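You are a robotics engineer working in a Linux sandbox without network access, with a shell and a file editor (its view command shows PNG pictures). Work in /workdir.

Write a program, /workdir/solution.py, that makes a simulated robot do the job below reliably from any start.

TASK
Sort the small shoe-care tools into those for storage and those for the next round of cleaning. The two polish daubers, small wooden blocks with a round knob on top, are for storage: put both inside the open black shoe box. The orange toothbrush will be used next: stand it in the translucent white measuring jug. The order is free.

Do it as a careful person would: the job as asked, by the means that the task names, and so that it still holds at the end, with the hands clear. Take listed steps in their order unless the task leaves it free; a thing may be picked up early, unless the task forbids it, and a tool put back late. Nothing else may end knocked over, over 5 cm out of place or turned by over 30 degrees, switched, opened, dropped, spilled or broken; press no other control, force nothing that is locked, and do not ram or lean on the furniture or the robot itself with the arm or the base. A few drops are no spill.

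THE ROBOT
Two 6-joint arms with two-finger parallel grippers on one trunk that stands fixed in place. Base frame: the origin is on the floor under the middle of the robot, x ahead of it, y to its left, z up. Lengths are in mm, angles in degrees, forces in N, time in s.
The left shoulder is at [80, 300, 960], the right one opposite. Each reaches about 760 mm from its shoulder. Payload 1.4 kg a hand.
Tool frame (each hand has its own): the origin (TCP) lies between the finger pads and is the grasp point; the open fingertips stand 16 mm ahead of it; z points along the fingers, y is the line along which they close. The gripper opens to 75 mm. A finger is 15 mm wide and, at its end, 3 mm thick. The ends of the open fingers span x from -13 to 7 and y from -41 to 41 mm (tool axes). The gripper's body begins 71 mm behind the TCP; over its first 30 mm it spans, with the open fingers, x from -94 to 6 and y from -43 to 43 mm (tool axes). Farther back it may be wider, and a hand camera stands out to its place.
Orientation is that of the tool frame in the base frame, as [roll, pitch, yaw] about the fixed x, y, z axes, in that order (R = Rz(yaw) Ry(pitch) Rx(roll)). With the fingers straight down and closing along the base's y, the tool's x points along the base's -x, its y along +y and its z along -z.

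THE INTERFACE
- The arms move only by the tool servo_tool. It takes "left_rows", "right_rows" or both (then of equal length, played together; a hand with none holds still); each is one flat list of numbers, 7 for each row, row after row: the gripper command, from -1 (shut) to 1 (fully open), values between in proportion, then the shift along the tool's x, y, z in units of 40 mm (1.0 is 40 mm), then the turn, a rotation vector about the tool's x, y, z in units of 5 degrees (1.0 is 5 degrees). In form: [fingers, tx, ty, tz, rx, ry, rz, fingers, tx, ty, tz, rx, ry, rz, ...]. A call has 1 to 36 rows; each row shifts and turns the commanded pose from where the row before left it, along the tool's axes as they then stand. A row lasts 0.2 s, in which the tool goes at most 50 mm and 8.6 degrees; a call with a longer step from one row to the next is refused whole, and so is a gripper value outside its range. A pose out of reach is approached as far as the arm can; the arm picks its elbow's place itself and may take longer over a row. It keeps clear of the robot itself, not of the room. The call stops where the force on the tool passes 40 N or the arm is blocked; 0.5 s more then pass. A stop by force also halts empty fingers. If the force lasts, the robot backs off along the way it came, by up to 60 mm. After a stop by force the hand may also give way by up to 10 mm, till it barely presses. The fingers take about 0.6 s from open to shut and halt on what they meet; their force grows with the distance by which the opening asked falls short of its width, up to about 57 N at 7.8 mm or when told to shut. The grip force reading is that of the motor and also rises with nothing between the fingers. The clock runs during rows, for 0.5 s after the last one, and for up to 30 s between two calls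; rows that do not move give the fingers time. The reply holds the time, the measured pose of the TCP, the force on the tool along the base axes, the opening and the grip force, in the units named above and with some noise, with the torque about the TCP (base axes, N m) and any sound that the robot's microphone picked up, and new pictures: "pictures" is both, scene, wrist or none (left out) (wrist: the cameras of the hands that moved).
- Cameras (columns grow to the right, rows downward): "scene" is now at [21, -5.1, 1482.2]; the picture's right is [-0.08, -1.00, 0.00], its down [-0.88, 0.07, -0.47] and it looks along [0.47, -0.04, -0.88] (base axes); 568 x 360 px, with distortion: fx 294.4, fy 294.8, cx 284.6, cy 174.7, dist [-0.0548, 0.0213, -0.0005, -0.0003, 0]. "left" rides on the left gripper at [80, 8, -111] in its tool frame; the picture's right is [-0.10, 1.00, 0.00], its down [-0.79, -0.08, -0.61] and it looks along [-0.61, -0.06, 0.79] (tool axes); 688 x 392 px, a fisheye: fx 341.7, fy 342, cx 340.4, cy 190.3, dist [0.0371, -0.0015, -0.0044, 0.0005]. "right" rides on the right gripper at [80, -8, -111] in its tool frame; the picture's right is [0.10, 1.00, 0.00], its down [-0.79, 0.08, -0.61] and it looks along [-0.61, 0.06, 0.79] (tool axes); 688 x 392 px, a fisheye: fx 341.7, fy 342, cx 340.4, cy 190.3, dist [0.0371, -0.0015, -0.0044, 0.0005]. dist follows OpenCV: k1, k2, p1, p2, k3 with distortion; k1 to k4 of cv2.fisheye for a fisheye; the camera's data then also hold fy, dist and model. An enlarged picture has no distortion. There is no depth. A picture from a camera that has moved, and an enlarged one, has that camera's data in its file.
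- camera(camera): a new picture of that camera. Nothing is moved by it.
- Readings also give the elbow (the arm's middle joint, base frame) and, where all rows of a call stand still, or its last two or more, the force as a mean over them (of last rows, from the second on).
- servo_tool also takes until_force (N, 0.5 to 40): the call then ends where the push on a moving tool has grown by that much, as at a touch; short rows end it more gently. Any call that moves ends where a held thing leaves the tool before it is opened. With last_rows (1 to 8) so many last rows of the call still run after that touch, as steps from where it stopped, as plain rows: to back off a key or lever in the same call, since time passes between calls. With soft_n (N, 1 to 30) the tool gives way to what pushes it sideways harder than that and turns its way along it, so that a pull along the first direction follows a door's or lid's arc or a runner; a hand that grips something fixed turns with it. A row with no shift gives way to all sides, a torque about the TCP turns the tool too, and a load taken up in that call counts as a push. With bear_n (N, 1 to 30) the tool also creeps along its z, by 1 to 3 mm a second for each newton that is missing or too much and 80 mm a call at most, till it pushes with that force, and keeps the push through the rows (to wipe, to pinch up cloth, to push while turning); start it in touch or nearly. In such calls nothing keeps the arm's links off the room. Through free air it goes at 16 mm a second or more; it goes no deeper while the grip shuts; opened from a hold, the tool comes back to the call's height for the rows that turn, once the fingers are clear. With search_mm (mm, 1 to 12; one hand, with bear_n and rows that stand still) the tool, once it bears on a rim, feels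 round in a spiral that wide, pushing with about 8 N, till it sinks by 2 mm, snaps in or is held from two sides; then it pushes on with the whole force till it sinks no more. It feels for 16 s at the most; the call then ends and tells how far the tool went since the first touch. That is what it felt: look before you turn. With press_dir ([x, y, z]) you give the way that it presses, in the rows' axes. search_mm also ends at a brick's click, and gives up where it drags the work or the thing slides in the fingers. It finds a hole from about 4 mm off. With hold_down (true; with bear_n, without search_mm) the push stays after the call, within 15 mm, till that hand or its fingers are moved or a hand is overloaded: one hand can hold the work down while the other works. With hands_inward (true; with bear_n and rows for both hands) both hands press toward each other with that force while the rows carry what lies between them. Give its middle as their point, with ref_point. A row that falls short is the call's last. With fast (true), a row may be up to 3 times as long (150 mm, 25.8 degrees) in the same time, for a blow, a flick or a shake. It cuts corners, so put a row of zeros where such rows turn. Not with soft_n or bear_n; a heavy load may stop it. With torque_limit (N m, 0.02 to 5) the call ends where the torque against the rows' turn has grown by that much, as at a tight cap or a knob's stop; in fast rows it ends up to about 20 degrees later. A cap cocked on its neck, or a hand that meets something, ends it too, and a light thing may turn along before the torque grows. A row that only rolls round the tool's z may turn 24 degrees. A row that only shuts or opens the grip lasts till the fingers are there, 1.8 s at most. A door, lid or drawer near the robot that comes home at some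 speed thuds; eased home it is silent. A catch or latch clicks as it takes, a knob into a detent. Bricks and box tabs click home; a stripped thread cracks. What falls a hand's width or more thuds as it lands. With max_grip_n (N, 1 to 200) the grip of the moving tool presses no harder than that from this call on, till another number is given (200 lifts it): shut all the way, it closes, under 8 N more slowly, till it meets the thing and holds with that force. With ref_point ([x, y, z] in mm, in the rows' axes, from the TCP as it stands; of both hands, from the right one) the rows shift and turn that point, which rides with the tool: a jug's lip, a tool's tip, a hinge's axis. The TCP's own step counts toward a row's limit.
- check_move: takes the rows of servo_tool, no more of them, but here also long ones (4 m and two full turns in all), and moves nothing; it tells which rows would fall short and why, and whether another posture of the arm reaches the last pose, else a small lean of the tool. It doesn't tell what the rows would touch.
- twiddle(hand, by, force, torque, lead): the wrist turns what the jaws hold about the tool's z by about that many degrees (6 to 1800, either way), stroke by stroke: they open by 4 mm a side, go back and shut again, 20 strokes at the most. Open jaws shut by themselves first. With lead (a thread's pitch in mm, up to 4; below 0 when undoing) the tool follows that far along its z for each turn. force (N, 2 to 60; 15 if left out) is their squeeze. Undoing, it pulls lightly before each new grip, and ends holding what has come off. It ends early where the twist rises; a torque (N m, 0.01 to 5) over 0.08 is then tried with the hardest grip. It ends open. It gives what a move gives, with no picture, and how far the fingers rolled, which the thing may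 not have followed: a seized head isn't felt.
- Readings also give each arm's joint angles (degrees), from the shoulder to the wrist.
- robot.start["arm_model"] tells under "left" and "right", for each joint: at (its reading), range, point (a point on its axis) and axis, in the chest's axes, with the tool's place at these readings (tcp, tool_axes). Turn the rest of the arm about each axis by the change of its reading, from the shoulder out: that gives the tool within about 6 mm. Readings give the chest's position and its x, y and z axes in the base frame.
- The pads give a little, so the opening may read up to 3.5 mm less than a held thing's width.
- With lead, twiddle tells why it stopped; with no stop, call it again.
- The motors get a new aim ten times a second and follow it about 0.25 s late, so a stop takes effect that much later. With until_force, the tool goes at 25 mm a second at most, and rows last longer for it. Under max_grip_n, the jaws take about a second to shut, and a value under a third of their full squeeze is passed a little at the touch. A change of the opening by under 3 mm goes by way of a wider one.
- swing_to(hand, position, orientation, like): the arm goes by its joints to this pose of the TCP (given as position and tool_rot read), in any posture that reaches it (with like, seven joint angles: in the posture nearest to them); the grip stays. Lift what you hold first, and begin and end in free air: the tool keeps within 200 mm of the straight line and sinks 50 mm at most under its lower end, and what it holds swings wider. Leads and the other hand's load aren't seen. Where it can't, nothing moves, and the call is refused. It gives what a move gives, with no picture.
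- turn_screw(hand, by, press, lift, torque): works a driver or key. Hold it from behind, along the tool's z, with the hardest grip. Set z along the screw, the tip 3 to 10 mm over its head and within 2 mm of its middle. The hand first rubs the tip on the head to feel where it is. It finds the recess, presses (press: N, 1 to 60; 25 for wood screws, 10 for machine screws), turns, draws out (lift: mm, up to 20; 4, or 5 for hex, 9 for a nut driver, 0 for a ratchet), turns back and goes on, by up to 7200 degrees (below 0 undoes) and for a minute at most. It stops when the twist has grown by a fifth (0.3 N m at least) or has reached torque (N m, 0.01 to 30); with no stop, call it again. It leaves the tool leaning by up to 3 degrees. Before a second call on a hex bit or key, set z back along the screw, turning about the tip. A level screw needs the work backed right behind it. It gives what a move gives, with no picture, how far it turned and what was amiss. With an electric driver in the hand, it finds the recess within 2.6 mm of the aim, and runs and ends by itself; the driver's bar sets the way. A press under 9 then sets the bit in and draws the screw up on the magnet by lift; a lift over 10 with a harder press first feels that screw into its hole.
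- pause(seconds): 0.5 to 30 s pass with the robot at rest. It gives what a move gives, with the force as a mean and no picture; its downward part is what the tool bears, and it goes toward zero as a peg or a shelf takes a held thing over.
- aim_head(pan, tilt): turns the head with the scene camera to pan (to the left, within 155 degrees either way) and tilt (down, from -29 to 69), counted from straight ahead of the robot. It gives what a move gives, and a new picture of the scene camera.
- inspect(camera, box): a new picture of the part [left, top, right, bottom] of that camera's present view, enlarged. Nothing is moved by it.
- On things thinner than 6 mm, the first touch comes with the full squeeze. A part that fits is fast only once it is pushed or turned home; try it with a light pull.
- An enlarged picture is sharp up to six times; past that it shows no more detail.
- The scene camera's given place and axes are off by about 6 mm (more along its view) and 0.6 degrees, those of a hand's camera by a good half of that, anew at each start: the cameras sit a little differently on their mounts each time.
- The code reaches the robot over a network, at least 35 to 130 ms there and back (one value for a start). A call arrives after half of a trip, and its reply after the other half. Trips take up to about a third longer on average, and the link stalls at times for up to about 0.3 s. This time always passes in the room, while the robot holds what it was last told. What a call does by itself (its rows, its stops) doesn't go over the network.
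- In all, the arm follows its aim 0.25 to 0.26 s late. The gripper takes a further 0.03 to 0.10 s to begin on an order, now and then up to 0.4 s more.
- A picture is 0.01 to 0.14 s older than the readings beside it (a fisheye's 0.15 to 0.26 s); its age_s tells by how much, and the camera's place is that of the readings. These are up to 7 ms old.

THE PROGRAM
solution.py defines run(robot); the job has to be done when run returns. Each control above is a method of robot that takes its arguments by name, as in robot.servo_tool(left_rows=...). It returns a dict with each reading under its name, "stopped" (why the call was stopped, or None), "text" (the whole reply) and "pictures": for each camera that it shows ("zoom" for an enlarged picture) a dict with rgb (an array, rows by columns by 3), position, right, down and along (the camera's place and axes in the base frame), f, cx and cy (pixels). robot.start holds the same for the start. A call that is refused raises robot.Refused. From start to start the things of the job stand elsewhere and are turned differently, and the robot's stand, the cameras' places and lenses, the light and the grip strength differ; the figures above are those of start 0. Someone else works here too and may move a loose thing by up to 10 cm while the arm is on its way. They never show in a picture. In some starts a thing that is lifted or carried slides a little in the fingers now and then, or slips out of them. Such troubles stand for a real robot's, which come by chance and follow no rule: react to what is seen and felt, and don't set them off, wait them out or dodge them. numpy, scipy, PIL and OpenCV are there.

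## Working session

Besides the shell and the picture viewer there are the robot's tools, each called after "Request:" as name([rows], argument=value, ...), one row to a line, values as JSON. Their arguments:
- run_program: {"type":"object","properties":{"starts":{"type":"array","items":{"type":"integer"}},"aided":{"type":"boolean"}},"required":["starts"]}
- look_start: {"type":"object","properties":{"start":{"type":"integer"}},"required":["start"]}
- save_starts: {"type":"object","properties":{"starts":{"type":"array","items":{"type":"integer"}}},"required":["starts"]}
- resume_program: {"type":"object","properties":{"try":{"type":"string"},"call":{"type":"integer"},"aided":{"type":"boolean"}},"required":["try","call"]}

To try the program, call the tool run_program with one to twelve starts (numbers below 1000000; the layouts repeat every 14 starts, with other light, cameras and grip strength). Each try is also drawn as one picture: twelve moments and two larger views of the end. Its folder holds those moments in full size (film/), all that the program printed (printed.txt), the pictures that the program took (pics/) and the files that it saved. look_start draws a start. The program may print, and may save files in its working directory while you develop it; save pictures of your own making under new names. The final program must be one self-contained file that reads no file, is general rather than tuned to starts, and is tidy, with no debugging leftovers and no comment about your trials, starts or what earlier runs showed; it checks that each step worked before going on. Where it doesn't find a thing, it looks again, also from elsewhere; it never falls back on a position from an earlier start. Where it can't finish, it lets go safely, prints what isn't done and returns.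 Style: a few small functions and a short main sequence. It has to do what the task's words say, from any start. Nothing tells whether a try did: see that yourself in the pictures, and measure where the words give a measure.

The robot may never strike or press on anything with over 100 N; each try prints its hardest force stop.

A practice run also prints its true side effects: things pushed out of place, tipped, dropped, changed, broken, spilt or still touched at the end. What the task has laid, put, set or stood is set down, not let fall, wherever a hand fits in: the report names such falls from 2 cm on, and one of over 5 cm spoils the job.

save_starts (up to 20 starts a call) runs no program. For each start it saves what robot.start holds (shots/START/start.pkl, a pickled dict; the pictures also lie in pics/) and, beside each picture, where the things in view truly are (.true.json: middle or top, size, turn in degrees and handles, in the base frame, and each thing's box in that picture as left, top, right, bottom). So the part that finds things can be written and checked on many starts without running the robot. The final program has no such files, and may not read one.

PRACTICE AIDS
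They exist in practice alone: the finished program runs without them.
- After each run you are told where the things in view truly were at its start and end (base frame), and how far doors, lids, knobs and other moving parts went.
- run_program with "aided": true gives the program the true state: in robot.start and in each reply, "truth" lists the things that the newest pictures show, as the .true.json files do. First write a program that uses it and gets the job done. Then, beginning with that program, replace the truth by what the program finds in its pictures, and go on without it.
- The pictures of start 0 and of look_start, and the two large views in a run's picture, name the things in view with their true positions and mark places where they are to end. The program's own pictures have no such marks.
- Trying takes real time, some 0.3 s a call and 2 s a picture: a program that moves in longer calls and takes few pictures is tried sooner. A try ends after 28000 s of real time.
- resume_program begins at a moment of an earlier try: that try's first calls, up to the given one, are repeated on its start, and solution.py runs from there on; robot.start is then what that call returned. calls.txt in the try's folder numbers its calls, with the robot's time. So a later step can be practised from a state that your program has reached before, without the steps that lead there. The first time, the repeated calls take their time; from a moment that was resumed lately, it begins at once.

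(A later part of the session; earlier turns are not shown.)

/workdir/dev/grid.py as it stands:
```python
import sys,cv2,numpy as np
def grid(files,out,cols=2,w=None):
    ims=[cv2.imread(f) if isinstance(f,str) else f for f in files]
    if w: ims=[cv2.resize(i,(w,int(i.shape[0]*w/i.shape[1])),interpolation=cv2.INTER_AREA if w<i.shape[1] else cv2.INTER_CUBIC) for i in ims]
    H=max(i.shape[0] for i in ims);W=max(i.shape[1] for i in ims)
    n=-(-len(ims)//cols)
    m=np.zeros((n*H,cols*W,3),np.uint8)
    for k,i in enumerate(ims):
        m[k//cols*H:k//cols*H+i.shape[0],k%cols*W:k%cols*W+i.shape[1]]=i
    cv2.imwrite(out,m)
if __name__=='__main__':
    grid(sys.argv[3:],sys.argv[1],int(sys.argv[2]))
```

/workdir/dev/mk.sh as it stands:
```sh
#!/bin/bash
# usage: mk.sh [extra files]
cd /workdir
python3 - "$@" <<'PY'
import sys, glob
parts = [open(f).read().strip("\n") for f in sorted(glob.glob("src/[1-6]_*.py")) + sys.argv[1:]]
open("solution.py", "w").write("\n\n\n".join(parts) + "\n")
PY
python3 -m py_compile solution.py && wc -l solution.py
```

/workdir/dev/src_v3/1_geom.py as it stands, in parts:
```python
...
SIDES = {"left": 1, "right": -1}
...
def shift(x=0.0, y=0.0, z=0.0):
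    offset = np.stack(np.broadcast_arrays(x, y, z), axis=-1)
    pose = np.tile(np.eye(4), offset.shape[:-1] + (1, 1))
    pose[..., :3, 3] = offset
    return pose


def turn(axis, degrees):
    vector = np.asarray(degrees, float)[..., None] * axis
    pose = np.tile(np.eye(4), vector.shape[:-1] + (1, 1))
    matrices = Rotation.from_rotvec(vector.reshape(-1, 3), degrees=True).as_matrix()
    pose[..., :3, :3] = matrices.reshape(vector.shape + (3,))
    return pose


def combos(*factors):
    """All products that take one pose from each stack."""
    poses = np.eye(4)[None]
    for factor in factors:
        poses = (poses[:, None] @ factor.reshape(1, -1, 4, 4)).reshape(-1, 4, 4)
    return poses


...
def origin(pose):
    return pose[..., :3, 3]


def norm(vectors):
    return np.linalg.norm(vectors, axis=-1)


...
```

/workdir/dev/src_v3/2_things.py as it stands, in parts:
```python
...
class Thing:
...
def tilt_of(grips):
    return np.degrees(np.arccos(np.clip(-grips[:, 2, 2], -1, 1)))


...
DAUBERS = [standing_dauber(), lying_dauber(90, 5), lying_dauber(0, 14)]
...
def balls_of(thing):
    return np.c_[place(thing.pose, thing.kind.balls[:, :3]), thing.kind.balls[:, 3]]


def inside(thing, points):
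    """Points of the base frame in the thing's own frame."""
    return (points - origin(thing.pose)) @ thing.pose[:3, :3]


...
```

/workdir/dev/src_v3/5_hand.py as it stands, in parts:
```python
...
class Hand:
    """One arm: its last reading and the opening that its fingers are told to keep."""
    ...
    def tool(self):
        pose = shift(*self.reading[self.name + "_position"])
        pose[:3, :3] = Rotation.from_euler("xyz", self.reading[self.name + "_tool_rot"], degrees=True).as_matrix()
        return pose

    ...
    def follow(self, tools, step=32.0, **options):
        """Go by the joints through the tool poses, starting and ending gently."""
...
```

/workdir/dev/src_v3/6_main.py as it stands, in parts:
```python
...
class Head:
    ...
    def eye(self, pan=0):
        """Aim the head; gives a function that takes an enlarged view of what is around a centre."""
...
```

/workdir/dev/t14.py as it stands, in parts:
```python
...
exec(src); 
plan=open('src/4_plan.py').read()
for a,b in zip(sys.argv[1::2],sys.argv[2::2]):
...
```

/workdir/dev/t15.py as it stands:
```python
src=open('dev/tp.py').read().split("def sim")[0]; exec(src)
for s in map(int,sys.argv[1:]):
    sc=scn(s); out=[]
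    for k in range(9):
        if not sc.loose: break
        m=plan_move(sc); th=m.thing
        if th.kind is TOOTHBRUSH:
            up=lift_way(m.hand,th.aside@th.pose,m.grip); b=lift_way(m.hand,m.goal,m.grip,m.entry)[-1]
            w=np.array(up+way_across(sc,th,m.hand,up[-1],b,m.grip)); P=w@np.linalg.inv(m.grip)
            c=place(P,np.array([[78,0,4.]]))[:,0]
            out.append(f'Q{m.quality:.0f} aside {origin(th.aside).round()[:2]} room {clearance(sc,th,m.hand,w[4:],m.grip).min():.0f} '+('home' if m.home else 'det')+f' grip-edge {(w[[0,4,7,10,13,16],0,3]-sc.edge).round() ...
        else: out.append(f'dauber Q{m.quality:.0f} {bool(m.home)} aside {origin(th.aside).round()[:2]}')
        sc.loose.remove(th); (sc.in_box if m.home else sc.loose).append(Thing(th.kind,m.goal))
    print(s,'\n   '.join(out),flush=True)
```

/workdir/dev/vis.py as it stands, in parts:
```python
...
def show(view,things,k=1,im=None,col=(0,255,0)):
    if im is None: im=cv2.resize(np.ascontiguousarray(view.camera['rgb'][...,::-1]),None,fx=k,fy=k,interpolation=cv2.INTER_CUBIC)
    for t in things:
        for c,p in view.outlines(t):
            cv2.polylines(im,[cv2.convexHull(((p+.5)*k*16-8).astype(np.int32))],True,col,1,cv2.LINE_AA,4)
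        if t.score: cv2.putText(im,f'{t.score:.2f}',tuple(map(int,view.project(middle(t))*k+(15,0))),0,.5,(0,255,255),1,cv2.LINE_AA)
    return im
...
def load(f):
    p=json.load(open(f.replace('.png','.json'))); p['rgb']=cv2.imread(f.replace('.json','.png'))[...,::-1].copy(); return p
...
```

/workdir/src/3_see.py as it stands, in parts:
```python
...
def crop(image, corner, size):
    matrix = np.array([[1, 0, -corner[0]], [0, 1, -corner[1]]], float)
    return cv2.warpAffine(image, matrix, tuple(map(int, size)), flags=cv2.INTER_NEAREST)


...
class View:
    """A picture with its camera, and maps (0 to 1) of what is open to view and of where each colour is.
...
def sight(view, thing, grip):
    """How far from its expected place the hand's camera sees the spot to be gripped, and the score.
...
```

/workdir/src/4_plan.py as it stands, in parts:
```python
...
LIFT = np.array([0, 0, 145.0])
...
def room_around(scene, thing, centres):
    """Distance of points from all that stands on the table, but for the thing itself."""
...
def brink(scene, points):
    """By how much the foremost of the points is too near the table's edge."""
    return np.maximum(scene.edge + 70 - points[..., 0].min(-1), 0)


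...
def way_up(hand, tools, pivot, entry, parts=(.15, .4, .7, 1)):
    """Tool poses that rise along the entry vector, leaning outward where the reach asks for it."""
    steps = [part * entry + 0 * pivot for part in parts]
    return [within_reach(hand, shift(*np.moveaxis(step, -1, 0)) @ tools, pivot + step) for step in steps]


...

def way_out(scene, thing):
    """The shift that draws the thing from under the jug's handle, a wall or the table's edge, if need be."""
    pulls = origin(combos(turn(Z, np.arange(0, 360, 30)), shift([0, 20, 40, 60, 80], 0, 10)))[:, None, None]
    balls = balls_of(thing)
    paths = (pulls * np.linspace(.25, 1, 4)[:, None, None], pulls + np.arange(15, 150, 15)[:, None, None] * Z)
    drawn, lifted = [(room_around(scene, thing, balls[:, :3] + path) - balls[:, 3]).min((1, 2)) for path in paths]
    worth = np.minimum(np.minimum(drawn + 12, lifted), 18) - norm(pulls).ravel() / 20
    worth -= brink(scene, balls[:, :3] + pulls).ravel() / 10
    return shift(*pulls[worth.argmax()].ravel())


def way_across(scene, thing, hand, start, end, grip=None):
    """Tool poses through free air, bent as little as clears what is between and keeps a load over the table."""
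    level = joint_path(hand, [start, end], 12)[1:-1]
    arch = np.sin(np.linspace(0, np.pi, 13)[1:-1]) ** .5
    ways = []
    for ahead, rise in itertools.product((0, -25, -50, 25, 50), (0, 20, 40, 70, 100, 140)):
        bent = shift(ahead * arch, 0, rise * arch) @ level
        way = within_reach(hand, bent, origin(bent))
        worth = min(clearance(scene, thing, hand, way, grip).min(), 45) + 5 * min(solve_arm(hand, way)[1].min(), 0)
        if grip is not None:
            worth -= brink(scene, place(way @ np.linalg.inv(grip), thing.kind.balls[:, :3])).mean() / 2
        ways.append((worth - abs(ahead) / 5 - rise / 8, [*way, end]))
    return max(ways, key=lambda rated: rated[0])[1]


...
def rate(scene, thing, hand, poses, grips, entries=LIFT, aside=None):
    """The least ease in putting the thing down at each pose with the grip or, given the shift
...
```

```bash
cd /workdir && python3 - <<'E'
p='src/4_plan.py'; s=open(p).read()
old=s[s.index('def way_out'):s.index('def way_across')]
new='''def way_out(scene, thing, move=None):
    """The shift that draws the thing out from under the jug's handle or away from a wall, if need be;
    and, as far as the move's hand has room for it, in from the table's edge."""
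    lengths = np.arange(0, 81, 20)
    pulls = origin(combos(turn(Z, np.arange(0, 360, 30)), shift(lengths, 0, 10 + lengths / 8)))
    balls = balls_of(thing)
    paths = (pulls[:, None] * np.linspace(.25, 1, 4)[:, None], pulls[:, None] + np.arange(15, 150, 15)[:, None] * Z)
    drawn, lifted = [(room_around(scene, thing, balls[:, :3] + path[:, :, None]) - balls[:, 3]).min((1, 2))
                     for path in paths]
    worth = np.minimum(np.minimum(drawn + 12, lifted), 18)
    if move:
        worth = np.minimum(worth, rate(scene, thing, move.hand, shift(*pulls.T) @ thing.pose, move.grip) + 4)
        worth -= brink(scene, balls[:, :3] + pulls[:, None]) / 7
    return shift(*pulls[(worth - norm(pulls) / 20).argmax()])


'''
s=s.replace(old,new)
open(p,'w').write(s)
p='dev/t15.py'; s=open(p).read()
s=s.replace("th=m.thing\n","th=m.thing; th.aside=way_out(sc,th,m)\n")
open(p,'w').write(s)
E
(python3 dev/t15.py 0 1 2 3 4 5 6) > /tmp/a.txt 2>&1 & cd /workdir; python3 dev/t15.py 7 8 9 10 11 12 13 > /tmp/b.txt 2>&1; wait; cat /tmp/a.txt /tmp/b.txt | grep -v "^  .*True aside \[ *-\?0\. *-\?0\.\]"
```

```text
0 dauber Q27 True aside [52. 30.]
   Q18 aside [ 35. -20.] room 49 det grip-edge [95 90 81 78 75 69] com-edge [90 87 80 78 78 74]
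   Q22 aside [ 69. -40.] room 53 home grip-edge [102 100 121 135 145 147] com-edge [144 144 143 140 140 139]
1 dauber Q25 True aside [0. 0.]
   dauber Q27 True aside [60.  0.]
   Q15 aside [80.  0.] room 58 home grip-edge [109 109 111 107 101  91] com-edge [177 177 175 159 132  99]
2 dauber Q14 True aside [0. 0.]
   dauber Q25 True aside [20.  0.]
   Q15 aside [20.  0.] room 52 home grip-edge [109 109 112 108  98  84] com-edge [174 174 168 148 119  87]
3 dauber Q23 True aside [0. 0.]
   Q15 aside [0. 0.] room 64 det grip-edge [139 136 128 129 135 140] com-edge [200 199 181 159 135 112]
   Q17 aside [20.  0.] room 60 home grip-edge [ 99  97 123 134 133 119] com-edge [132 132 137 132 123 111]
4 dauber Q20 True aside [0. 0.]
   dauber Q27 True aside [60.  0.]
   Q22 aside [80.  0.] room 44 home grip-edge [57 57 74 72 57 33] com-edge [115 115 113  87  55  25]
5 dauber Q26 True aside [0. 0.]
   Q8 aside [ 52. -30.] room 51 det grip-edge [132 128 124 107  81  31] com-edge [103 102 103 101  94  56]
   Q20 aside [ 69. -40.] room 47 det grip-edge [ 97  96 114 115 109  84] com-edge [126 126 146 148 142 118]
   Q22 aside [40.  0.] room 56 home grip-edge [101 100 120 129 136 142] com-edge [158 158 157 141 132 134]
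6 dauber Q27 True aside [20.  0.]
   Q15 aside [0. 0.] room 48 det grip-edge [150 148 133 119 107  72] com-edge [146 145 130 118 109  76]
   Q22 aside [ 69. -40.] room 64 home grip-edge [ 95  95 112 122 127 125] com-edge [146 146 146 143 136 121]
   dauber Q15 False aside [0. 0.]
7 dauber Q24 True aside [0. 0.]
   Q19 aside [40.  0.] room 47 home grip-edge [ 81  78 102 100  79  30] com-edge [ 63  62 101 111  98  49]
   dauber Q4 False aside [-17. -10.]
8 dauber Q15 True aside [0. 0.]
   Q21 aside [ 69. -40.] room 48 det grip-edge [122 118 117 119 124 127] com-edge [118 116 116 120 127 132]
   Q21 aside [0. 0.] room 59 home grip-edge [100  99  92  76  55  30] com-edge [132 132 117  97  75  45]
9 dauber Q19 True aside [0. 0.]
   Q20 aside [0. 0.] room 52 home grip-edge [119 119 140 155 160 148] com-edge [120 120 133 146 152 141]
10 dauber Q25 True aside [0. 0.]
   Q21 aside [40.  0.] room 50 det grip-edge [73 73 85 82 72 45] com-edge [136 136 142 126  96  45]
   Q22 aside [20.  0.] room 54 home grip-edge [ 65  65 110 144 172 179] com-edge [ 65  65  93 125 165 184]
11 dauber Q20 True aside [0. 0.]
   Q15 aside [0. 0.] room 44 home grip-edge [130 130 127 120 111  97] com-edge [196 196 192 174 145 108]
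12 dauber Q23 True aside [0. 0.]
   Q15 aside [0. 0.] room 56 home grip-edge [212 211 184 144  98  50] com-edge [280 280 251 202 137  68]
13 dauber Q25 True aside [0. 0.]
   Q15 aside [40.  0.] room 54 home grip-edge [101 101 117 104  75  26] com-edge [169 169 180 157 113  48]
```

```bash
cd /workdir && time python3 dev/mc.py d 84 2>&1 | tail -50
```

```text
ok 64 of 84 lowQ 12 moves 3.607142857142857 time 10.147782251948403
False 4 k2 [615. 291.] yaw 136 room 14 [28, 22]
False 7 k1 [742.  -1.] yaw 109 room 54 [24, 19]
False 8 k1 [650. 135.] yaw 152 room 7 [24, 22, 22]
True 9 k2 [613.  95.] yaw 101 room 27 [25, 20, 1]
False 10 k2 [719. 178.] yaw -58 room 33 [25, 21, 22]
True 12 k1 [685.  94.] yaw 151 room 32 [23, 15, 2]
False 15 k1 [646. 260.] yaw 119 room 10 [28, 15]
False 16 k1 [744.  17.] yaw 2 room 86 [26, 15]
False 17 k2 [630. 148.] yaw 13 room 17 [25, 14, 21]
False 18 k1 [600. 220.] yaw 140 room 3 [28, 22]
True 23 k1 [587. 113.] yaw 149 room 18 [25, 20, 2]
False 26 k1 [722. 180.] yaw 93 room 5 [23, 15]
False 33 k1 [714.   0.] yaw -82 room 59 [26, 8, 16, 22]
True 35 k1 [663. -21.] yaw 49 room 3 [19, -2, 22, 8, 17]
False 37 k1 [587. 140.] yaw -178 room 1 [25, 20]
False 38 k1 [641. 156.] yaw 25 room 7 [20, 22, 9]
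False 40 k1 [697. 126.] yaw 50 room 12 [23, 15]
False 44 k0 [688. 115.] yaw -51 room 2 [26, 15]
True 46 k2 [612. 235.] yaw 31 room 12 [28, 22, -5]
False 50 k1 [675.  33.] yaw -5 room 22 [24, 21, 22]
True 52 k1 [668. 167.] yaw -154 room 11 [25, 20, 22, -1]
False 55 k2 [554. 138.] yaw 155 room 5 [26, 15]
True 59 k1 [654. 139.] yaw 85 room 6 [25, 13, 22, -2]
True 64 k2 [573.  55.] yaw 152 room 25 [24, 22, 22, 1]
False 66 k2 [696. 140.] yaw 51 room 49 [25, 22, 22]
True 67 k1 [628.  31.] yaw 80 room 3 [25, 15, -3, 15]
True 70 k1 [666.  54.] yaw -69 room 3 [27, 18, 20, -1, 10]
True 71 k1 [573. 169.] yaw 160 room 14 [28, 15, 0]
False 72 k2 [701. 130.] yaw -157 room 0 [26, 15]
False 75 k1 [641.  97.] yaw 159 room 7 [26, 8, 15, 22]
True 78 k1 [634.  49.] yaw -47 room 21 [24, 22, 22, 2, 20]
False 82 k2 [740. 110.] yaw 179 room 34 [23, 15]
real	7m8.373s
user	13m55.760s
sys	0m10.485s
```

```bash
cd /workdir && cat > dev/probe.py <<'E'
def run(robot):
    h = Hand(robot, "left"); h.opening = 0
    print("gap", h.gap, "F", robot.start["left_grasp_force"], np.round(h.tool[:3], 2).tolist(), [(t["name"], t.get("centre")) for t in robot.start.get("truth", []) if "dauber" in t["name"]])
    r = robot.camera(camera="left"); print([(t["name"], t.get("centre")) for t in r.get("truth", []) if "dauber" in t["name"]])
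    h.follow(way_up("left", h.tool, origin(h.tool), LIFT), step=20); print(h.gap, h.reading["stopped"])
    r = robot.camera(camera="left"); print([(t["name"], t.get("centre")) for t in r.get("truth", []) if "dauber" in t["name"]])
E
dev/mk.sh dev/probe.py
```

```text
1153 solution.py
```

Request:
resume_program(try="019_start162", call=49, aided=true)

```text
start 162: the program ran to its end; ended at 93 s after 3 calls; force stops 0; side effects: none; picture: runs/021_start162/film.png
truly, at the start (base frame, mm): black polish dauber middle [644.0, -36.0, 790.0], turned 156.0 degrees; shoe box middle [512.0, 261.0, 808.0], turned -91.0 degrees; brown polish dauber middle [664.0, 31.0, 790.0], turned 67.0 degrees; toothbrush middle [512.0, -102.0, 758.0], turned 26.0 degrees; measuring jug middle [518.0, -357.0, 822.0], turned -43.0 degrees; box lid middle [560.0, 620.0, 768.0], turned -90.0 degrees; front box flap middle [730.0, 485.0, 954.0], turned to 0.1 degrees (shut -245.0, open 0.0); wooden shoe brush middle [765.0, -335.0, 767.0], turned -32.0 degrees; scrubber handle middle [761.0, -171.0, 803.0], turned to 14.9 degrees (shut 0.0, open 80.0)
truly, at the end (base frame, mm): black polish dauber middle [724.0, -82.0, 773.0], turned -28.0 degrees; shoe box middle [512.0, 261.0, 808.0], turned -91.0 degrees; toothbrush middle [512.0, -102.0, 758.0], turned 26.0 degrees; measuring jug middle [518.0, -357.0, 822.0], turned -43.0 degrees; scrubber handle middle [761.0, -171.0, 803.0], turned to 14.9 degrees (shut 0.0, open 80.0); white scrubber middle [828.0, -205.0, 778.0], turned -27.0 degrees; scrubber pad middle [821.0, -201.0, 759.0]; cream charging lead middle [895.0, -252.0, 850.0]; wooden shoe brush middle [765.0, -335.0, 767.0], turned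 -32.0 degrees; charging lead plug middle [845.0, 281.0, 753.0], turned 165.0 degrees; shoe rack middle [996.0, -81.0, 1148.0], turned -90.0 degrees; right box flap middle [944.0, 296.0, 955.0], turned to 0.1 degrees (shut -255.0, open 0.0)
truly, parts that move: front box flap turns from -245 (shut) to 0 (open) degrees: 0.1 at the start, 0.1 to 0.1 on the way, 0.1 at the end; scrubber handle turns from 0 (shut) to 80 (open) degrees: 14.9 at the start, 14.9 to 14.9 on the way, 14.9 at the end; right box flap turns from -255 (shut) to 0 (open) degrees: 0.1 at the start, 0.1 to 0.1 on the way, 0.1 at the end
gap 20.5 F 57.6 [[-0.44, 0.46, 0.77, 656.1], [0.23, 0.89, -0.4, -61.3], [-0.87, 0.0, -0.5, 833.9]] [('black polish dauber', [643.0, -39.0, 791.0]), ('brown polish dauber', [522.0, 217.0, 794.0])]
[('black polish dauber', [643.0, -39.0, 791.0]), ('brown polish dauber', [522.0, 217.0, 794.0])]
0.0 stopped in row 9 (left hand): the held thing left the tool; the commanded pose is now the measured one
[('black polish dauber', [724.0, -82.0, 773.0]), ('brown polish dauber', [522.0, 217.0, 794.0])]
```

```bash
cd /workdir && ls runs/021_start162/pics runs/021_start162/film; python3 - <<'E'
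from PIL import Image
import glob
f=sorted(glob.glob('runs/021_start162/pics/*_left.png'))
print(f)
ims=[Image.open('runs/019_start162/pics/055_left.png'),Image.open(f[-2])]
W=Image.new('RGB',(1200,560))
for i,im in enumerate(ims): W.paste(im.crop((200,60,500,340)).resize((600,560),Image.LANCZOS),(600*i,0))
W.save('dev/v.png')
E
```

```text
runs/021_start162/film:
00_0s.png
01_7s.png
02_22s.png
03_29s.png
04_35s.png
05_43s.png
06_54s.png
07_60s.png
08_65s.png
09_76s.png
10_89s.png
11_93s.png

runs/021_start162/pics:
064_left.json
064_left.png
066_left.json
066_left.png
['runs/021_start162/pics/064_left.png', 'runs/021_start162/pics/066_left.png']
```

View /workdir/dev/v.png

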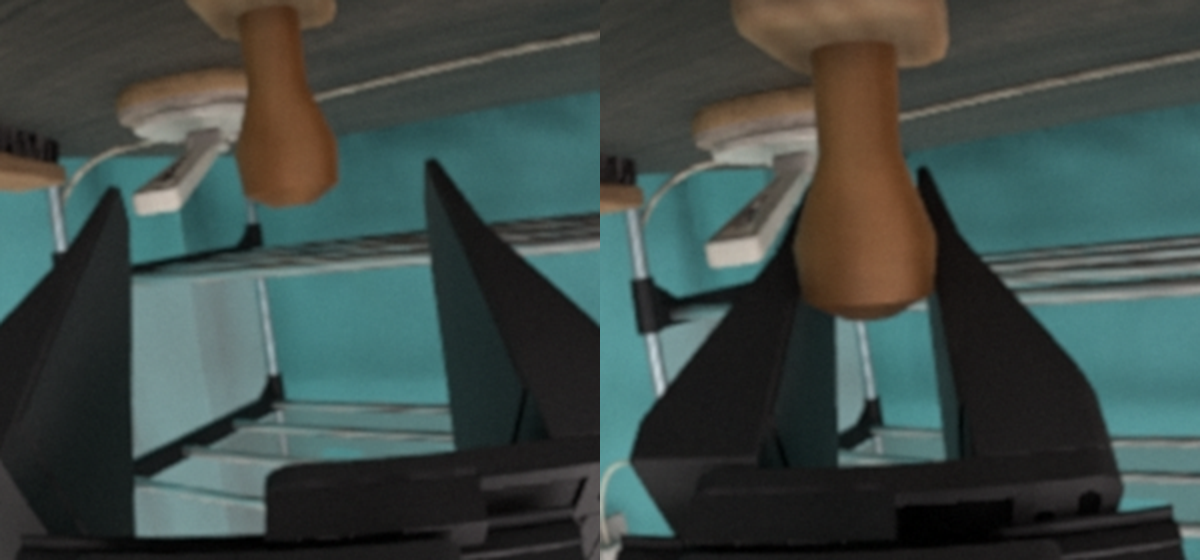

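```bash
cd /workdir && cat dev/grips.py | head -40; cat dev/vis.py | head -30; cat runs/021_start162/pics/064_left.json; grep -h "take True gap" -B12 runs/015_*/trace.txt | grep -E "take True" | awk '{print int($4)}' | sort -n | uniq -c | tr '\n' ';'
```

```text
import glob,re,sys,collections
rows=[]
for f in sorted(glob.glob('runs/0*/trace.txt')):
    if int(f.split('/')[1][:3])<int(sys.argv[1]): continue
    cur=None
    for l in open(f):
        if l.startswith(' M'):
            w=l.split(); cur=dict(run=f.split('/')[1],hand=w[1],what=w[2],to=w[4] if w[4] in('box','jug') else 'tab',tilt=None,aslant=None,gap=None,lost=None,closed=False,sight=True); rows.append(cur)
            m=re.search(r'tilt (-?\d+)',l); cur['tilt']=m and int(m[1]); m=re.search(r'aslant (\S+)',l); cur['aslant']=m and float(m[1]); st=0
        elif cur and re.match(r'\s+[lr] \d',l):
            gap=float(re.search(r'gap (\S+)',l)[1]); n=int(l.split()[1])
            if n==1 and not cur['closed'] and st==0 and gap<32: cur['closed']=True; cur['gap']=gap
            if 'held thing left' in l and not cur['lost']: cur['lost']=('bear ' if 'bear' in l else '')+['take','bring','lower','end'][min(st,3)]+re.search(r'at (\[.*?\])',l)[1]
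        elif cur and l.startswith('  take'): st=1
        elif cur and l.startswith('  bring'): st=2
        elif cur and l.startswith('  lower'): st=3
c=collections.defaultdict(lambda:[0,0,0])
for r in rows:
    if not r['closed']: continue
    k=(r['what'],r['hand'],r['to'],'thin' if r['gap']<9 else 'thick','asl' if abs(r['aslant'] or 0)>.1 else '')
    c[k][0]+=1; c[k][1]+=r['gap']<.8; c[k][2]+=bool(r['lost'])
    if r['gap']<.8 or r['lost']: print(r['run'],*k,r['tilt'],r['aslant'],r['gap'],r['lost'])
for k in sorted(c): print(k,'n, empty, lost',c[k])
import sys,json,time,os,pickle,glob
os.environ['OMP_NUM_THREADS']='1';os.environ['OPENBLAS_NUM_THREADS']='1'
sys.path.insert(0,'dev')
from grid import grid
exec(''.join(open(f'src/{n}').read() for n in ('1_geom.py','2_things.py','3_see.py','4_plan.py'))+open('dev/stub.py').read())
cv2.setNumThreads(1)
def logs(pat='runs/00[568]_*'):
    for d in sorted(glob.glob(pat)):
        if os.path.exists(d+'/log.pkl'): yield d.split('/')[1],pickle.load(open(d+'/log.pkl','rb'))
def show(view,things,k=1,im=None,col=(0,255,0)):
    if im is None: im=cv2.resize(np.ascontiguousarray(view.camera['rgb'][...,::-1]),None,fx=k,fy=k,interpolation=cv2.INTER_CUBIC)
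    for t in things:
        for c,p in view.outlines(t):
            cv2.polylines(im,[cv2.convexHull(((p+.5)*k*16-8).astype(np.int32))],True,col,1,cv2.LINE_AA,4)
        if t.score: cv2.putText(im,f'{t.score:.2f}',tuple(map(int,view.project(middle(t))*k+(15,0))),0,.5,(0,255,255),1,cv2.LINE_AA)
    return im
def yaw(t): return np.degrees(np.arctan2(t.pose[1,0],t.pose[0,0]))
def err(t,true):
    p=t.kind.period
    return f'{t.kind.name[:3]}{DAUBERS.index(t.kind) if t.kind in DAUBERS else ""} {t.score:.2f} ({middle(t)[0]-middle(true)[0]:.0f},{middle(t)[1]-middle(true)[1]:.0f},{(yaw(t)-yaw(true)+p/2)%p-p/2:.0f})'
def load(f):
    p=json.load(open(f.replace('.png','.json'))); p['rgb']=cv2.imread(f.replace('.json','.png'))[...,::-1].copy(); return p
def aim_point(p,z=790):
    e=np.array(p['position']);h,w=p['rgb'].shape[:2]
    d=np.array(p['along'])+np.array(p['right'])*(w/2-p['cx'])/p['f']+np.array(p['down'])*(h/2-p['cy'])/p['f']
    return e+d*(z-e[2])/d[2]
SP=origin(combos(shift([480,660]),shift(y=np.arange(-450,451,180))))
WP=np.array([600.,30,800])
def overviews(run):
    return [f for f in sorted(glob.glob(run+'/pics/*_zoom.json')) if json.load(open(f))['f']<700]
{"position": [541.4, 7.0, 820.1], "right": [0.5018, 0.8611, 0.0826], "down": [-0.1584, -0.0025, 0.9874], "along": [0.8504, -0.5085, 0.1351], "f": 341.7, "cx": 340.4, "cy": 190.3, "fy": 342.0, "dist": [0.0371, -0.0015, -0.0044, 0.0005], "model": "fisheye", "age_s": 0.239}      1 4;      4 6;      3 7;      5 8;      1 10;      3 11;      1 13;      1 14;      1 16;      3 22;     21 23;      3 24;
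```

```bash
cd /workdir && cat > dev/t16.py <<'E'
src=open('dev/grips.py').read().split("c=collections")[0]; exec(src)
import numpy as np
D=[r for r in rows if r['closed'] and r['what']=='dau']
for lo,hi in ((0,20),(20,35),(35,48),(48,58),(58,80)):
    g=sorted(r['gap'] for r in D if r['tilt'] is not None and lo<=r['tilt']<hi); print(lo,hi,len(g),g[:8],np.median(g) if g else '')
print([(r['run'],r['gap'],r['tilt'],r['lost']) for r in D if r['lost'] or r['gap']<21.8])
E
python3 dev/t16.py 9
cat > dev/t17.py <<'E'
exec(open('dev/vis.py').read())
def tool_of(p,hand):
    s=1 if hand=='left' else -1
    A=np.array([[-.1*s,1,0],[-.79,-.08*s,-.61],[-.61,-.06*s,.79]]); u,_,v=np.linalg.svd(A); A=u@v
    R=np.array([p['right'],p['down'],p['along']]).T@A
    T=np.eye(4); T[:3,:3]=R; T[:3,3]=np.array(p['position'])-R@[80,8*s,-111]; return T
for f in ('runs/019_start162/pics/051_left.png','runs/019_start162/pics/055_left.png','runs/021_start162/pics/064_left.png','runs/019_start162/pics/017_left.png','runs/019_start162/pics/020_left.png'):
    p=load(f); T=tool_of(p,'left'); back={'051':55,'055':47,'064':0,'017':55,'020':47}[f.split('/')[-1][:3]]
    k=origin(T@shift(-6,0,back-3)); th=Thing(DAUBERS[0],shift(*(k-69*Z))@turn(Z,156 if '/05' in f or '064' in f else 67))
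    v=View(p,k,90,[th]); o,s=sight(v,th,shift(z=69)); print(f[-12:],origin(T).round(),'tilt',tilt_of(T[None]).round(),'knob',(k+o).round(),'in tool',(inside(Thing(None,T),k+o)-[0,0,back]).round(1),round(s,2))
    th.pose=shift(*o)@th.pose; cv2.imwrite('/tmp/'+f[-12:],show(v,[th],2)[100:560,400:1000])
cv2.imwrite('dev/v.png',np.hstack([cv2.imread(f'/tmp/{n}_left.png') for n in ('055','064')]))
E
python3 dev/t17.py
```

```text
0 20 20 [22.3, 23.0, 23.0, 23.2, 23.2, 23.2, 23.2, 23.4] 23.45
20 35 27 [22.3, 22.5, 22.9, 23.0, 23.0, 23.0, 23.0, 23.1] 23.4
35 48 13 [21.7, 22.7, 22.9, 23.0, 23.4, 23.4, 23.4, 23.6] 23.4
48 58 30 [21.7, 21.8, 22.1, 23.0, 23.1, 23.1, 23.2, 23.3] 23.8
58 80 23 [22.6, 22.7, 22.8, 23.0, 23.0, 23.1, 23.1, 23.3] 23.5
[('020_start162', 21.7, 45, None), ('020_start162', 21.7, 54, None)]
051_left.png [614. -26. 841.] tilt [60.] knob [653. -55. 838.] in tool [-21.   -7.4 -11.3] 0.89
055_left.png [617. -38. 853.] tilt [60.] knob [657. -60. 837.] in tool [-8.3 -0.7  0.2] 0.86
064_left.png [659. -63. 834.] tilt [60.] knob [649. -60. 836.] in tool [ 2.8 -2.2 -8.9] 0.85
017_left.png [619.  35. 850.] tilt [45.] knob [681.  17. 830.] in tool [-31.5 -13.1   3.2] 0.85
020_left.png [646.  21. 852.] tilt [54.] knob [680.  14. 833.] in tool [-5.1 -2.5 -7.2] 0.87
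```

View /workdir/dev/v.png

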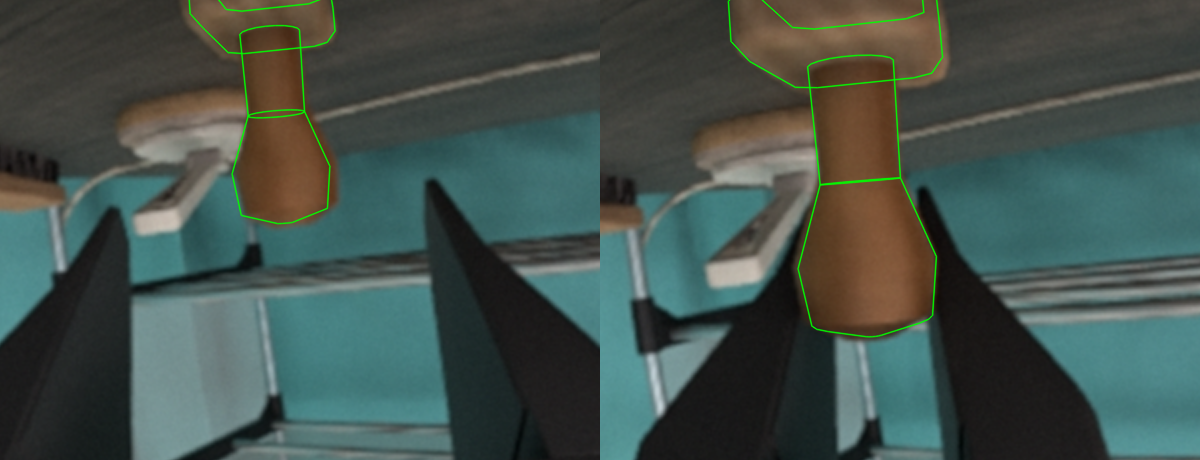

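```bash
cd /workdir && cat dev/decode2.py; python3 dev/decode2.py runs/019_start163 runs/019_start166 runs/019_start169 runs/019_start172 runs/018_start151; python3 dev/grips.py 9
```

```text
import sys,glob
for d in sorted(sum((glob.glob(p) for p in sys.argv[1:]),[])):
    C=[(float(w[1]),w[3],int(w[0])) for w in map(str.split,open(d+'/calls.txt'))]
    segs=[[]]
    for i,(t,n,k) in enumerate(C):
        dt=t-C[i-1][0] if i else 0
        if n=='aim_head': segs.append([f'#{k}'])
        elif n=='camera': segs[-1]=segs[-1][:1]+[f'c{k}']
        elif n=='servo_tool': segs[-1].append(f'{dt:.1f}')
    print(d[5:])
    for s in segs[1:]:
        if any(x[0]=='c' for x in s): print('   ',*s[1:])
018_start151
    c15 1.8 1.7 1.0 1.1 1.0 2.3 3.2
    c38 2.0 1.2 1.8 1.6 1.0 2.3 4.4
    c64 1.7 1.5 1.0 0.9 4.6 0.9 1.0 4.5 1.0 0.9 2.3 1.1 1.0 2.5 3.2
    c89 1.6 0.9 1.0 1.5 1.0 0.9 4.6 0.9 1.0 4.6 0.9 1.0 2.5 5.5 1.0 0.9
    c118 5.3
019_start163
    c15 1.8 1.8 1.1 1.0 2.5 3.3 0.9 0.9
    c43 2.0 0.9 1.0 1.7 1.0 1.0 1.2 0.9 2.4 4.8 1.1
    c69 1.9 1.0 1.5 1.0 0.9 4.6 0.9 1.0 4.5 1.0 0.9 2.6 1.1 0.9 2.6 4.2
    c92 1.9 1.0 1.5 1.0 0.9 4.6 0.9 1.0 4.5 0.9 1.0 2.5 4.7 0.9
    c124 1.6 0.9 1.0 0.9 1.5 1.0 0.9 4.6 0.9 1.0 4.5 1.0 0.9 2.5 1.8 1.0 2.5 4.0
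    c149 1.5 1.6 0.9 4.6 0.9 1.0 4.5 1.0 0.9 2.3 3.4
019_start166
    c13 1.9 1.8 1.1 1.0 2.3 2.4 0.9 1.0
    c38 2.1 1.8 1.1 0.9 2.6 3.3 1.1
    c61 1.8 0.9 1.5 1.0 4.5 1.0 0.9 4.5 1.0 1.0 2.5 0.9 1.0 2.5 4.0
    c84 1.8 1.5 4.6 0.9 1.0 4.5 0.9 1.0 2.8 1.3 1.0 2.5 4.0
    c105 1.6 0.9 2.6 3.7
    c117 1.9 1.7 4.5 1.0 0.9 4.5 1.0 0.9 2.4 4.6
019_start169
    c15 1.8 1.7 1.0 1.2 0.9 2.4 4.2 1.1
    c39 1.9 1.7 1.0 1.2 0.9 2.4 2.9
    c65 1.6 1.6 1.0 4.5 1.0 1.0 4.5 1.0 0.9 2.4 1.0 1.0 2.5 3.4
    c88 1.8 1.0 1.5 4.6 1.0 0.9 4.6 1.0 0.9 2.6 3.4 2.5 1.2 4.6 1.4 0.9 2.6 4.0
    c115 1.9 1.6 4.5 1.0 0.9 4.6 1.0 1.0 2.3 2.2 1.0 0.9 2.7 5.4
    c136 1.8 0.9 2.6 3.7
    c147 1.8 0.9 2.6 3.8
    c158 1.8 1.0 2.5 3.6
    c170 2.2 0.9 2.6 4.0
    c183 1.8 1.6 4.6 1.0 0.9 4.6 0.9 1.0 2.2 1.8 0.9 1.0 2.4 0.9 4.6 1.0 0.9 2.6 4.0
    c209 1.7 1.0 2.6 6.0
    c221 1.8 1.0 2.5 6.0
    c234 1.6 1.6 0.9 1.0 4.6 0.9 1.0 4.5 1.0 1.0 2.5 5.2
019_start172
    c19 1.9 1.9 1.2 1.0 2.4 4.6
    c42 1.9 1.8 1.4 1.0 2.5 2.9 1.0
    c67 2.0 1.6 4.6 1.0 1.0 4.6 1.0 1.0 2.4 2.6 1.0 1.0 2.0 5.1
    c92 6.2
013_start118 too r tab thin  8 0.0 0.0 None
014_start136 too r jug thin  24 0.0 0.0 None
015_start143 too l tab thin  24 0.0 6.5 take[504, 22, 817]
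015_start143 too l tab thin asl 16 0.28 0.0 None
015_start143 too l tab thick  24 0.0 11.4 take[530, 2, 917]
015_start145 too r jug thin asl 21 -0.14 6.2 bear lower[562, -204, 876]
016_start6 too r jug thick  24 0.0 16.2 bring[422, -47, 892]
016_start6 too r jug thick  24 0.0 16.4 bring[407, -33, 895]
('dau', 'l', 'box', 'thick', '') n, empty, lost [104, 0, 0]
('dau', 'l', 'tab', 'thick', '') n, empty, lost [2, 0, 0]
('dau', 'r', 'tab', 'thick', '') n, empty, lost [7, 0, 0]
('dauL', 'l', 'box', 'thick', '') n, empty, lost [2, 0, 0]
('dauL', 'l', 'box', 'thick', 'asl') n, empty, lost [5, 0, 0]
('dauL', 'r', 'tab', 'thick', 'asl') n, empty, lost [1, 0, 0]
('too', 'l', 'tab', 'thick', '') n, empty, lost [8, 0, 1]
('too', 'l', 'tab', 'thick', 'asl') n, empty, lost [1, 0, 0]
('too', 'l', 'tab', 'thin', '') n, empty, lost [1, 0, 1]
('too', 'l', 'tab', 'thin', 'asl') n, empty, lost [1, 1, 0]
('too', 'r', 'jug', 'thick', '') n, empty, lost [23, 0, 2]
('too', 'r', 'jug', 'thick', 'asl') n, empty, lost [3, 0, 0]
('too', 'r', 'jug', 'thin', '') n, empty, lost [30, 1, 0]
('too', 'r', 'jug', 'thin', 'asl') n, empty, lost [6, 0, 1]
('too', 'r', 'tab', 'thick', '') n, empty, lost [15, 0, 0]
('too', 'r', 'tab', 'thick', 'asl') n, empty, lost [2, 0, 0]
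('too', 'r', 'tab', 'thin', '') n, empty, lost [4, 1, 0]
('too', 'r', 'tab', 'thin', 'asl') n, empty, lost [1, 0, 0]
```

```bash
cd /workdir && sed -n 67,82p runs/019_start172/calls.txt | tr '\n' ';'; echo; sed -n 61,75p runs/019_start166/calls.txt | tr '\n' ';'; echo; sed -n 65,78p runs/019_start169/calls.txt | tr '\n' ';'; echo;  ls runs/019_start169/pics | grep -E "(left|right).png" | tr '\n' ' '
cat > dev/probe.py <<'E'
def run(robot):
    n = min(SIDES, key=lambda n: robot.start[n + "_finger_gap"])
    h = Hand(robot, n); h.opening = 0
    tr = lambda r: [t.get("centre") for t in r.get("truth", []) if "toothbrush" in t["name"]]
    print(n, "gap", h.gap, "F", robot.start[n + "_grasp_force"], np.round(h.tool[:3], 2).tolist(), tr(robot.start))
    r = robot.camera(camera=n); print(tr(r))
    h.follow(way_up(n, h.tool, origin(h.tool), LIFT), step=20); print(h.gap, h.reading["stopped"], origin(h.tool))
    r = robot.camera(camera=n); print(tr(r))
    h.follow([shift(80, -80, 0) @ h.tool], step=20); print(h.gap, h.reading["stopped"], origin(h.tool))
    h.follow([shift(-40, -80, 0) @ h.tool], step=20); print(h.gap, h.reading["stopped"], origin(h.tool))
    r = robot.camera(camera=n); print(tr(r))
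E
dev/mk.sh dev/probe.py
```

```text
67 133.2 s camera;68 135.2 s servo_tool;69 136.8 s servo_tool;70 141.4 s servo_tool;71 142.4 s servo_tool;72 143.4 s servo_tool;73 148.0 s servo_tool;74 149.0 s servo_tool;75 150.0 s servo_tool;76 152.4 s servo_tool;77 155.0 s servo_tool;78 156.0 s servo_tool;79 157.0 s servo_tool;80 159.0 s servo_tool;81 164.1 s servo_tool;82 165.1 s aim_head;
61 113.1 s camera;62 114.9 s servo_tool;63 115.8 s servo_tool;64 117.3 s servo_tool;65 118.3 s servo_tool;66 122.8 s servo_tool;67 123.8 s servo_tool;68 124.7 s servo_tool;69 129.2 s servo_tool;70 130.2 s servo_tool;71 131.2 s servo_tool;72 133.7 s servo_tool;73 134.6 s servo_tool;74 135.6 s servo_tool;75 138.1 s servo_tool;
65 118.2 s camera;66 119.8 s servo_tool;67 121.4 s servo_tool;68 122.4 s servo_tool;69 126.9 s servo_tool;70 127.9 s servo_tool;71 128.9 s servo_tool;72 133.4 s servo_tool;73 134.4 s servo_tool;74 135.3 s servo_tool;75 137.7 s servo_tool;76 138.7 s servo_tool;77 139.7 s servo_tool;78 142.2 s servo_tool;
000_left.png 000_right.png 016_left.png 018_left.png 048_left.png 077_right.png 080_right.png 108_left.png 138_right.png 140_right.png 164_left.png 175_left.png 187_left.png 200_left.png 212_left.png 214_left.png 242_right.png 255_right.png 267_right.png 269_right.png 1158 solution.py
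```

Request:
resume_program(try="019_start172", call=75, aided=true)

```text
start 172: the program ran to its end; ended at 155 s after 6 calls; force stops 0; side effects: toothbrush is still touched; picture: runs/022_start172/film.png
truly, at the start (base frame, mm): black polish dauber middle [471.0, 78.0, 790.0], turned 126.0 degrees; shoe box middle [473.0, 325.0, 808.0], turned -94.0 degrees; brown polish dauber middle [637.0, 167.0, 790.0], turned -88.0 degrees; toothbrush middle [470.0, -29.0, 758.0], turned 153.0 degrees; measuring jug middle [470.0, -252.0, 822.0], turned 13.0 degrees; front box flap middle [680.0, 535.0, 954.0], turned to 0.1 degrees (shut -245.0, open 0.0); box lid middle [510.0, 670.0, 768.0], turned -90.0 degrees; wooden shoe brush middle [715.0, -285.0, 767.0], turned -32.0 degrees; scrubber handle middle [711.0, -121.0, 803.0], turned to 14.9 degrees (shut 0.0, open 80.0)
truly, at the end (base frame, mm): black polish dauber middle [472.0, 355.0, 794.0], turned 174.0 degrees; shoe box middle [473.0, 325.0, 808.0], turned -94.0 degrees; brown polish dauber middle [473.0, 281.0, 794.0], turned 162.0 degrees; toothbrush middle [520.0, -93.0, 854.0], turned 154.0 degrees; measuring jug middle [470.0, -252.0, 822.0], turned 13.0 degrees; scrubber handle middle [711.0, -121.0, 803.0], turned to 14.9 degrees (shut 0.0, open 80.0); white scrubber middle [778.0, -155.0, 778.0], turned -27.0 degrees; scrubber pad middle [771.0, -151.0, 759.0]; wooden shoe brush middle [715.0, -285.0, 767.0], turned -32.0 degrees; cream charging lead middle [845.0, -202.0, 850.0]; front box flap middle [680.0, 535.0, 954.0], turned to 0.1 degrees (shut -245.0, open 0.0)
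truly, parts that move: front box flap turns from -245 (shut) to 0 (open) degrees: 0.1 at the start, 0.1 to 0.1 on the way, 0.1 at the end; scrubber handle turns from 0 (shut) to 80 (open) degrees: 14.9 at the start, 14.9 to 14.9 on the way, 14.9 at the end; right box flap turns from -255 (shut) to 0 (open) degrees: 0.1 at the start, 0.1 to 0.1 on the way, 0.1 at the end
right gap 7.6 F 58.8 [[0.81, -0.44, 0.38, 443.0], [-0.4, -0.9, -0.19, -23.7], [0.43, -0.0, -0.9, 762.3]] [[470.0, -30.0, 758.0]]
[[470.0, -30.0, 758.0]]
7.6 None [441.7 -29.2 880.4]
[[462.0, -31.0, 848.0]]
7.6 None [501.6 -82.5 882.6]
7.6 None [496.8 -89.1 882.7]
[[520.0, -93.0, 854.0]]
```

Request:
resume_program(try="019_start166", call=71, aided=true)

```text
start 166: the program ran to its end; ended at 138 s after 6 calls; force stops 0; side effects: jug is still touched; picture: runs/023_start166/film.png
truly, at the start (base frame, mm): black polish dauber middle [617.0, 48.0, 790.0], turned -61.0 degrees; shoe box middle [593.0, 306.0, 808.0], turned 91.0 degrees; brown polish dauber middle [685.0, 73.0, 790.0], turned -152.0 degrees; toothbrush middle [711.0, -47.0, 758.0], turned -173.0 degrees; measuring jug middle [521.0, -281.0, 822.0], turned 166.0 degrees; wooden shoe brush middle [765.0, -285.0, 767.0], turned -32.0 degrees; front box flap middle [730.0, 535.0, 954.0], turned to 0.1 degrees (shut -245.0, open 0.0); scrubber handle middle [761.0, -121.0, 803.0], turned to 14.9 degrees (shut 0.0, open 80.0); box lid middle [560.0, 670.0, 768.0], turned -90.0 degrees
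truly, at the end (base frame, mm): black polish dauber middle [575.0, 297.0, 794.0], turned -48.0 degrees; shoe box middle [593.0, 306.0, 808.0], turned 91.0 degrees; brown polish dauber middle [595.0, 350.0, 794.0], turned -86.0 degrees; toothbrush middle [700.0, -45.0, 758.0], turned -176.0 degrees; measuring jug middle [517.0, -294.0, 822.0], turned 169.0 degrees; scrubber handle middle [761.0, -121.0, 803.0], turned to 14.9 degrees (shut 0.0, open 80.0); wooden shoe brush middle [765.0, -285.0, 767.0], turned -32.0 degrees; white scrubber middle [828.0, -155.0, 778.0], turned -27.0 degrees; scrubber pad middle [821.0, -151.0, 759.0]; cream charging lead middle [895.0, -202.0, 850.0]; front box flap middle [730.0, 535.0, 954.0], turned to 0.1 degrees (shut -245.0, open 0.0)
truly, parts that move: front box flap turns from -245 (shut) to 0 (open) degrees: 0.1 at the start, 0.1 to 0.1 on the way, 0.1 at the end; scrubber handle turns from 0 (shut) to 80 (open) degrees: 14.9 at the start, 14.9 to 14.9 on the way, 14.9 at the end; right box flap turns from -255 (shut) to 0 (open) degrees: 0.1 at the start, 0.1 to 0.1 on the way, 0.1 at the end
right gap 7.0 F 60.3 [[-0.69, -0.13, 0.71, 676.9], [-0.09, 0.99, 0.09, -51.4], [-0.72, -0.0, -0.7, 764.0]] [[713.0, -45.0, 759.0]]
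[[713.0, -45.0, 759.0]]
0.0 stopped in row 9 (right hand): the held thing left the tool; the commanded pose is now the measured one [672.3 -53.3 866.6]
[[700.0, -45.0, 758.0]]
0.0 None [ 728.5 -131.   875.5]
0.0 None [ 685.2 -208.   859.2]
[[700.0, -45.0, 758.0]]
```

```bash
cd /workdir && cat > dev/probe.py <<'E'
def run(robot):
    n = min(SIDES, key=lambda n: robot.start[n + "_finger_gap"])
    h = Hand(robot, n); h.opening = 0
    tr = lambda r: [(t.get("centre"), t.get("tilt")) for t in r.get("truth", []) if "toothbrush" in t["name"]]
    r = robot.camera(camera=n); print(tr(r))
    for w in way_up(n, h.tool, origin(h.tool), LIFT, np.linspace(.125, 1, 8)):
        h.follow([w], step=20); r = robot.camera(camera=n)
        print(h.reading["time_s"], h.gap, h.reading[n + "_grasp_force"], bool(h.reading["stopped"]), origin(h.tool), tr(r))
E
dev/mk.sh dev/probe.py
```

```text
1155 solution.py
```

Request:
resume_program(try="019_start166", call=71, aided=true)

```text
start 166: the program ran to its end; ended at 140 s after 17 calls; force stops 0; side effects: toothbrush is still touched; picture: runs/024_start166/film.png
truly, at the start (base frame, mm): black polish dauber middle [617.0, 48.0, 790.0], turned -61.0 degrees; shoe box middle [593.0, 306.0, 808.0], turned 91.0 degrees; brown polish dauber middle [685.0, 73.0, 790.0], turned -152.0 degrees; toothbrush middle [711.0, -47.0, 758.0], turned -173.0 degrees; measuring jug middle [521.0, -281.0, 822.0], turned 166.0 degrees; wooden shoe brush middle [765.0, -285.0, 767.0], turned -32.0 degrees; front box flap middle [730.0, 535.0, 954.0], turned to 0.1 degrees (shut -245.0, open 0.0); scrubber handle middle [761.0, -121.0, 803.0], turned to 14.9 degrees (shut 0.0, open 80.0); box lid middle [560.0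, 670.0, 768.0], turned -90.0 degrees
truly, at the end (base frame, mm): black polish dauber middle [575.0, 297.0, 794.0], turned -48.0 degrees; shoe box middle [593.0, 306.0, 808.0], turned 91.0 degrees; brown polish dauber middle [595.0, 350.0, 794.0], turned -86.0 degrees; toothbrush middle [715.0, -46.0, 902.0], turned -175.0 degrees; measuring jug middle [521.0, -281.0, 822.0], turned 166.0 degrees; scrubber handle middle [761.0, -121.0, 803.0], turned to 14.9 degrees (shut 0.0, open 80.0); white scrubber middle [828.0, -155.0, 778.0], turned -27.0 degrees; scrubber pad middle [821.0, -151.0, 759.0]; cream charging lead middle [895.0, -202.0, 850.0]; wooden shoe brush middle [765.0, -285.0, 767.0], turned -32.0 degrees; shoe rack middle [996.0, -31.0, 1148.0], turned -90.0 degrees; front box flap middle [730.0, 535.0, 954.0], turned to 0.1 degrees (shut -245.0, open 0.0); charging lead plug middle [845.0, 331.0, 753.0], turned 165.0 degrees
truly, parts that move: front box flap turns from -245 (shut) to 0 (open) degrees: 0.1 at the start, 0.1 to 0.1 on the way, 0.1 at the end; scrubber handle turns from 0 (shut) to 80 (open) degrees: 14.9 at the start, 14.9 to 14.9 on the way, 14.9 at the end
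[([713.0, -45.0, 759.0], 1)]
132.2 7.0 59.9 False [678.6 -51.4 765.7] [([715.0, -45.0, 761.0], 2)]
133.4 7.0 60.7 False [665.3 -54.6 777.5] [([701.0, -50.0, 769.0], 2)]
134.8 7.0 60.0 False [675.  -52.6 811.6] [([711.0, -46.0, 795.0], 15)]
136.0 7.0 60.0 False [678.3 -50.3 840.6] [([715.0, -45.0, 825.0], 14)]
137.0 7.0 60.0 False [677.6 -52.4 856.8] [([715.0, -46.0, 843.0], 11)]
138.0 7.0 60.0 False [675.8 -51.4 867.6] [([714.0, -47.0, 854.0], 11)]
139.2 7.0 60.2 False [677.6 -52.  891.9] [([715.0, -46.0, 879.0], 11)]
140.1 7.0 60.2 False [676.7 -51.2 913.4] [([715.0, -46.0, 902.0], 8)]
```

```bash
cd /workdir && python3 - <<'E'
from PIL import Image
import glob
f=sorted(glob.glob('runs/024_start166/pics/*_right.png')); g=sorted(glob.glob('runs/022_start172/pics/*_right.png'))
ims=[f[0],f[-1],g[0],g[1]]
W=Image.new('RGB',(1280,420))
for i,im in enumerate(ims): W.paste(Image.open(im).crop((270,70,430,280)).resize((320,420),Image.LANCZOS),(320*i,0))
W.save('dev/v.png')
E
```

```text
(no output)
```

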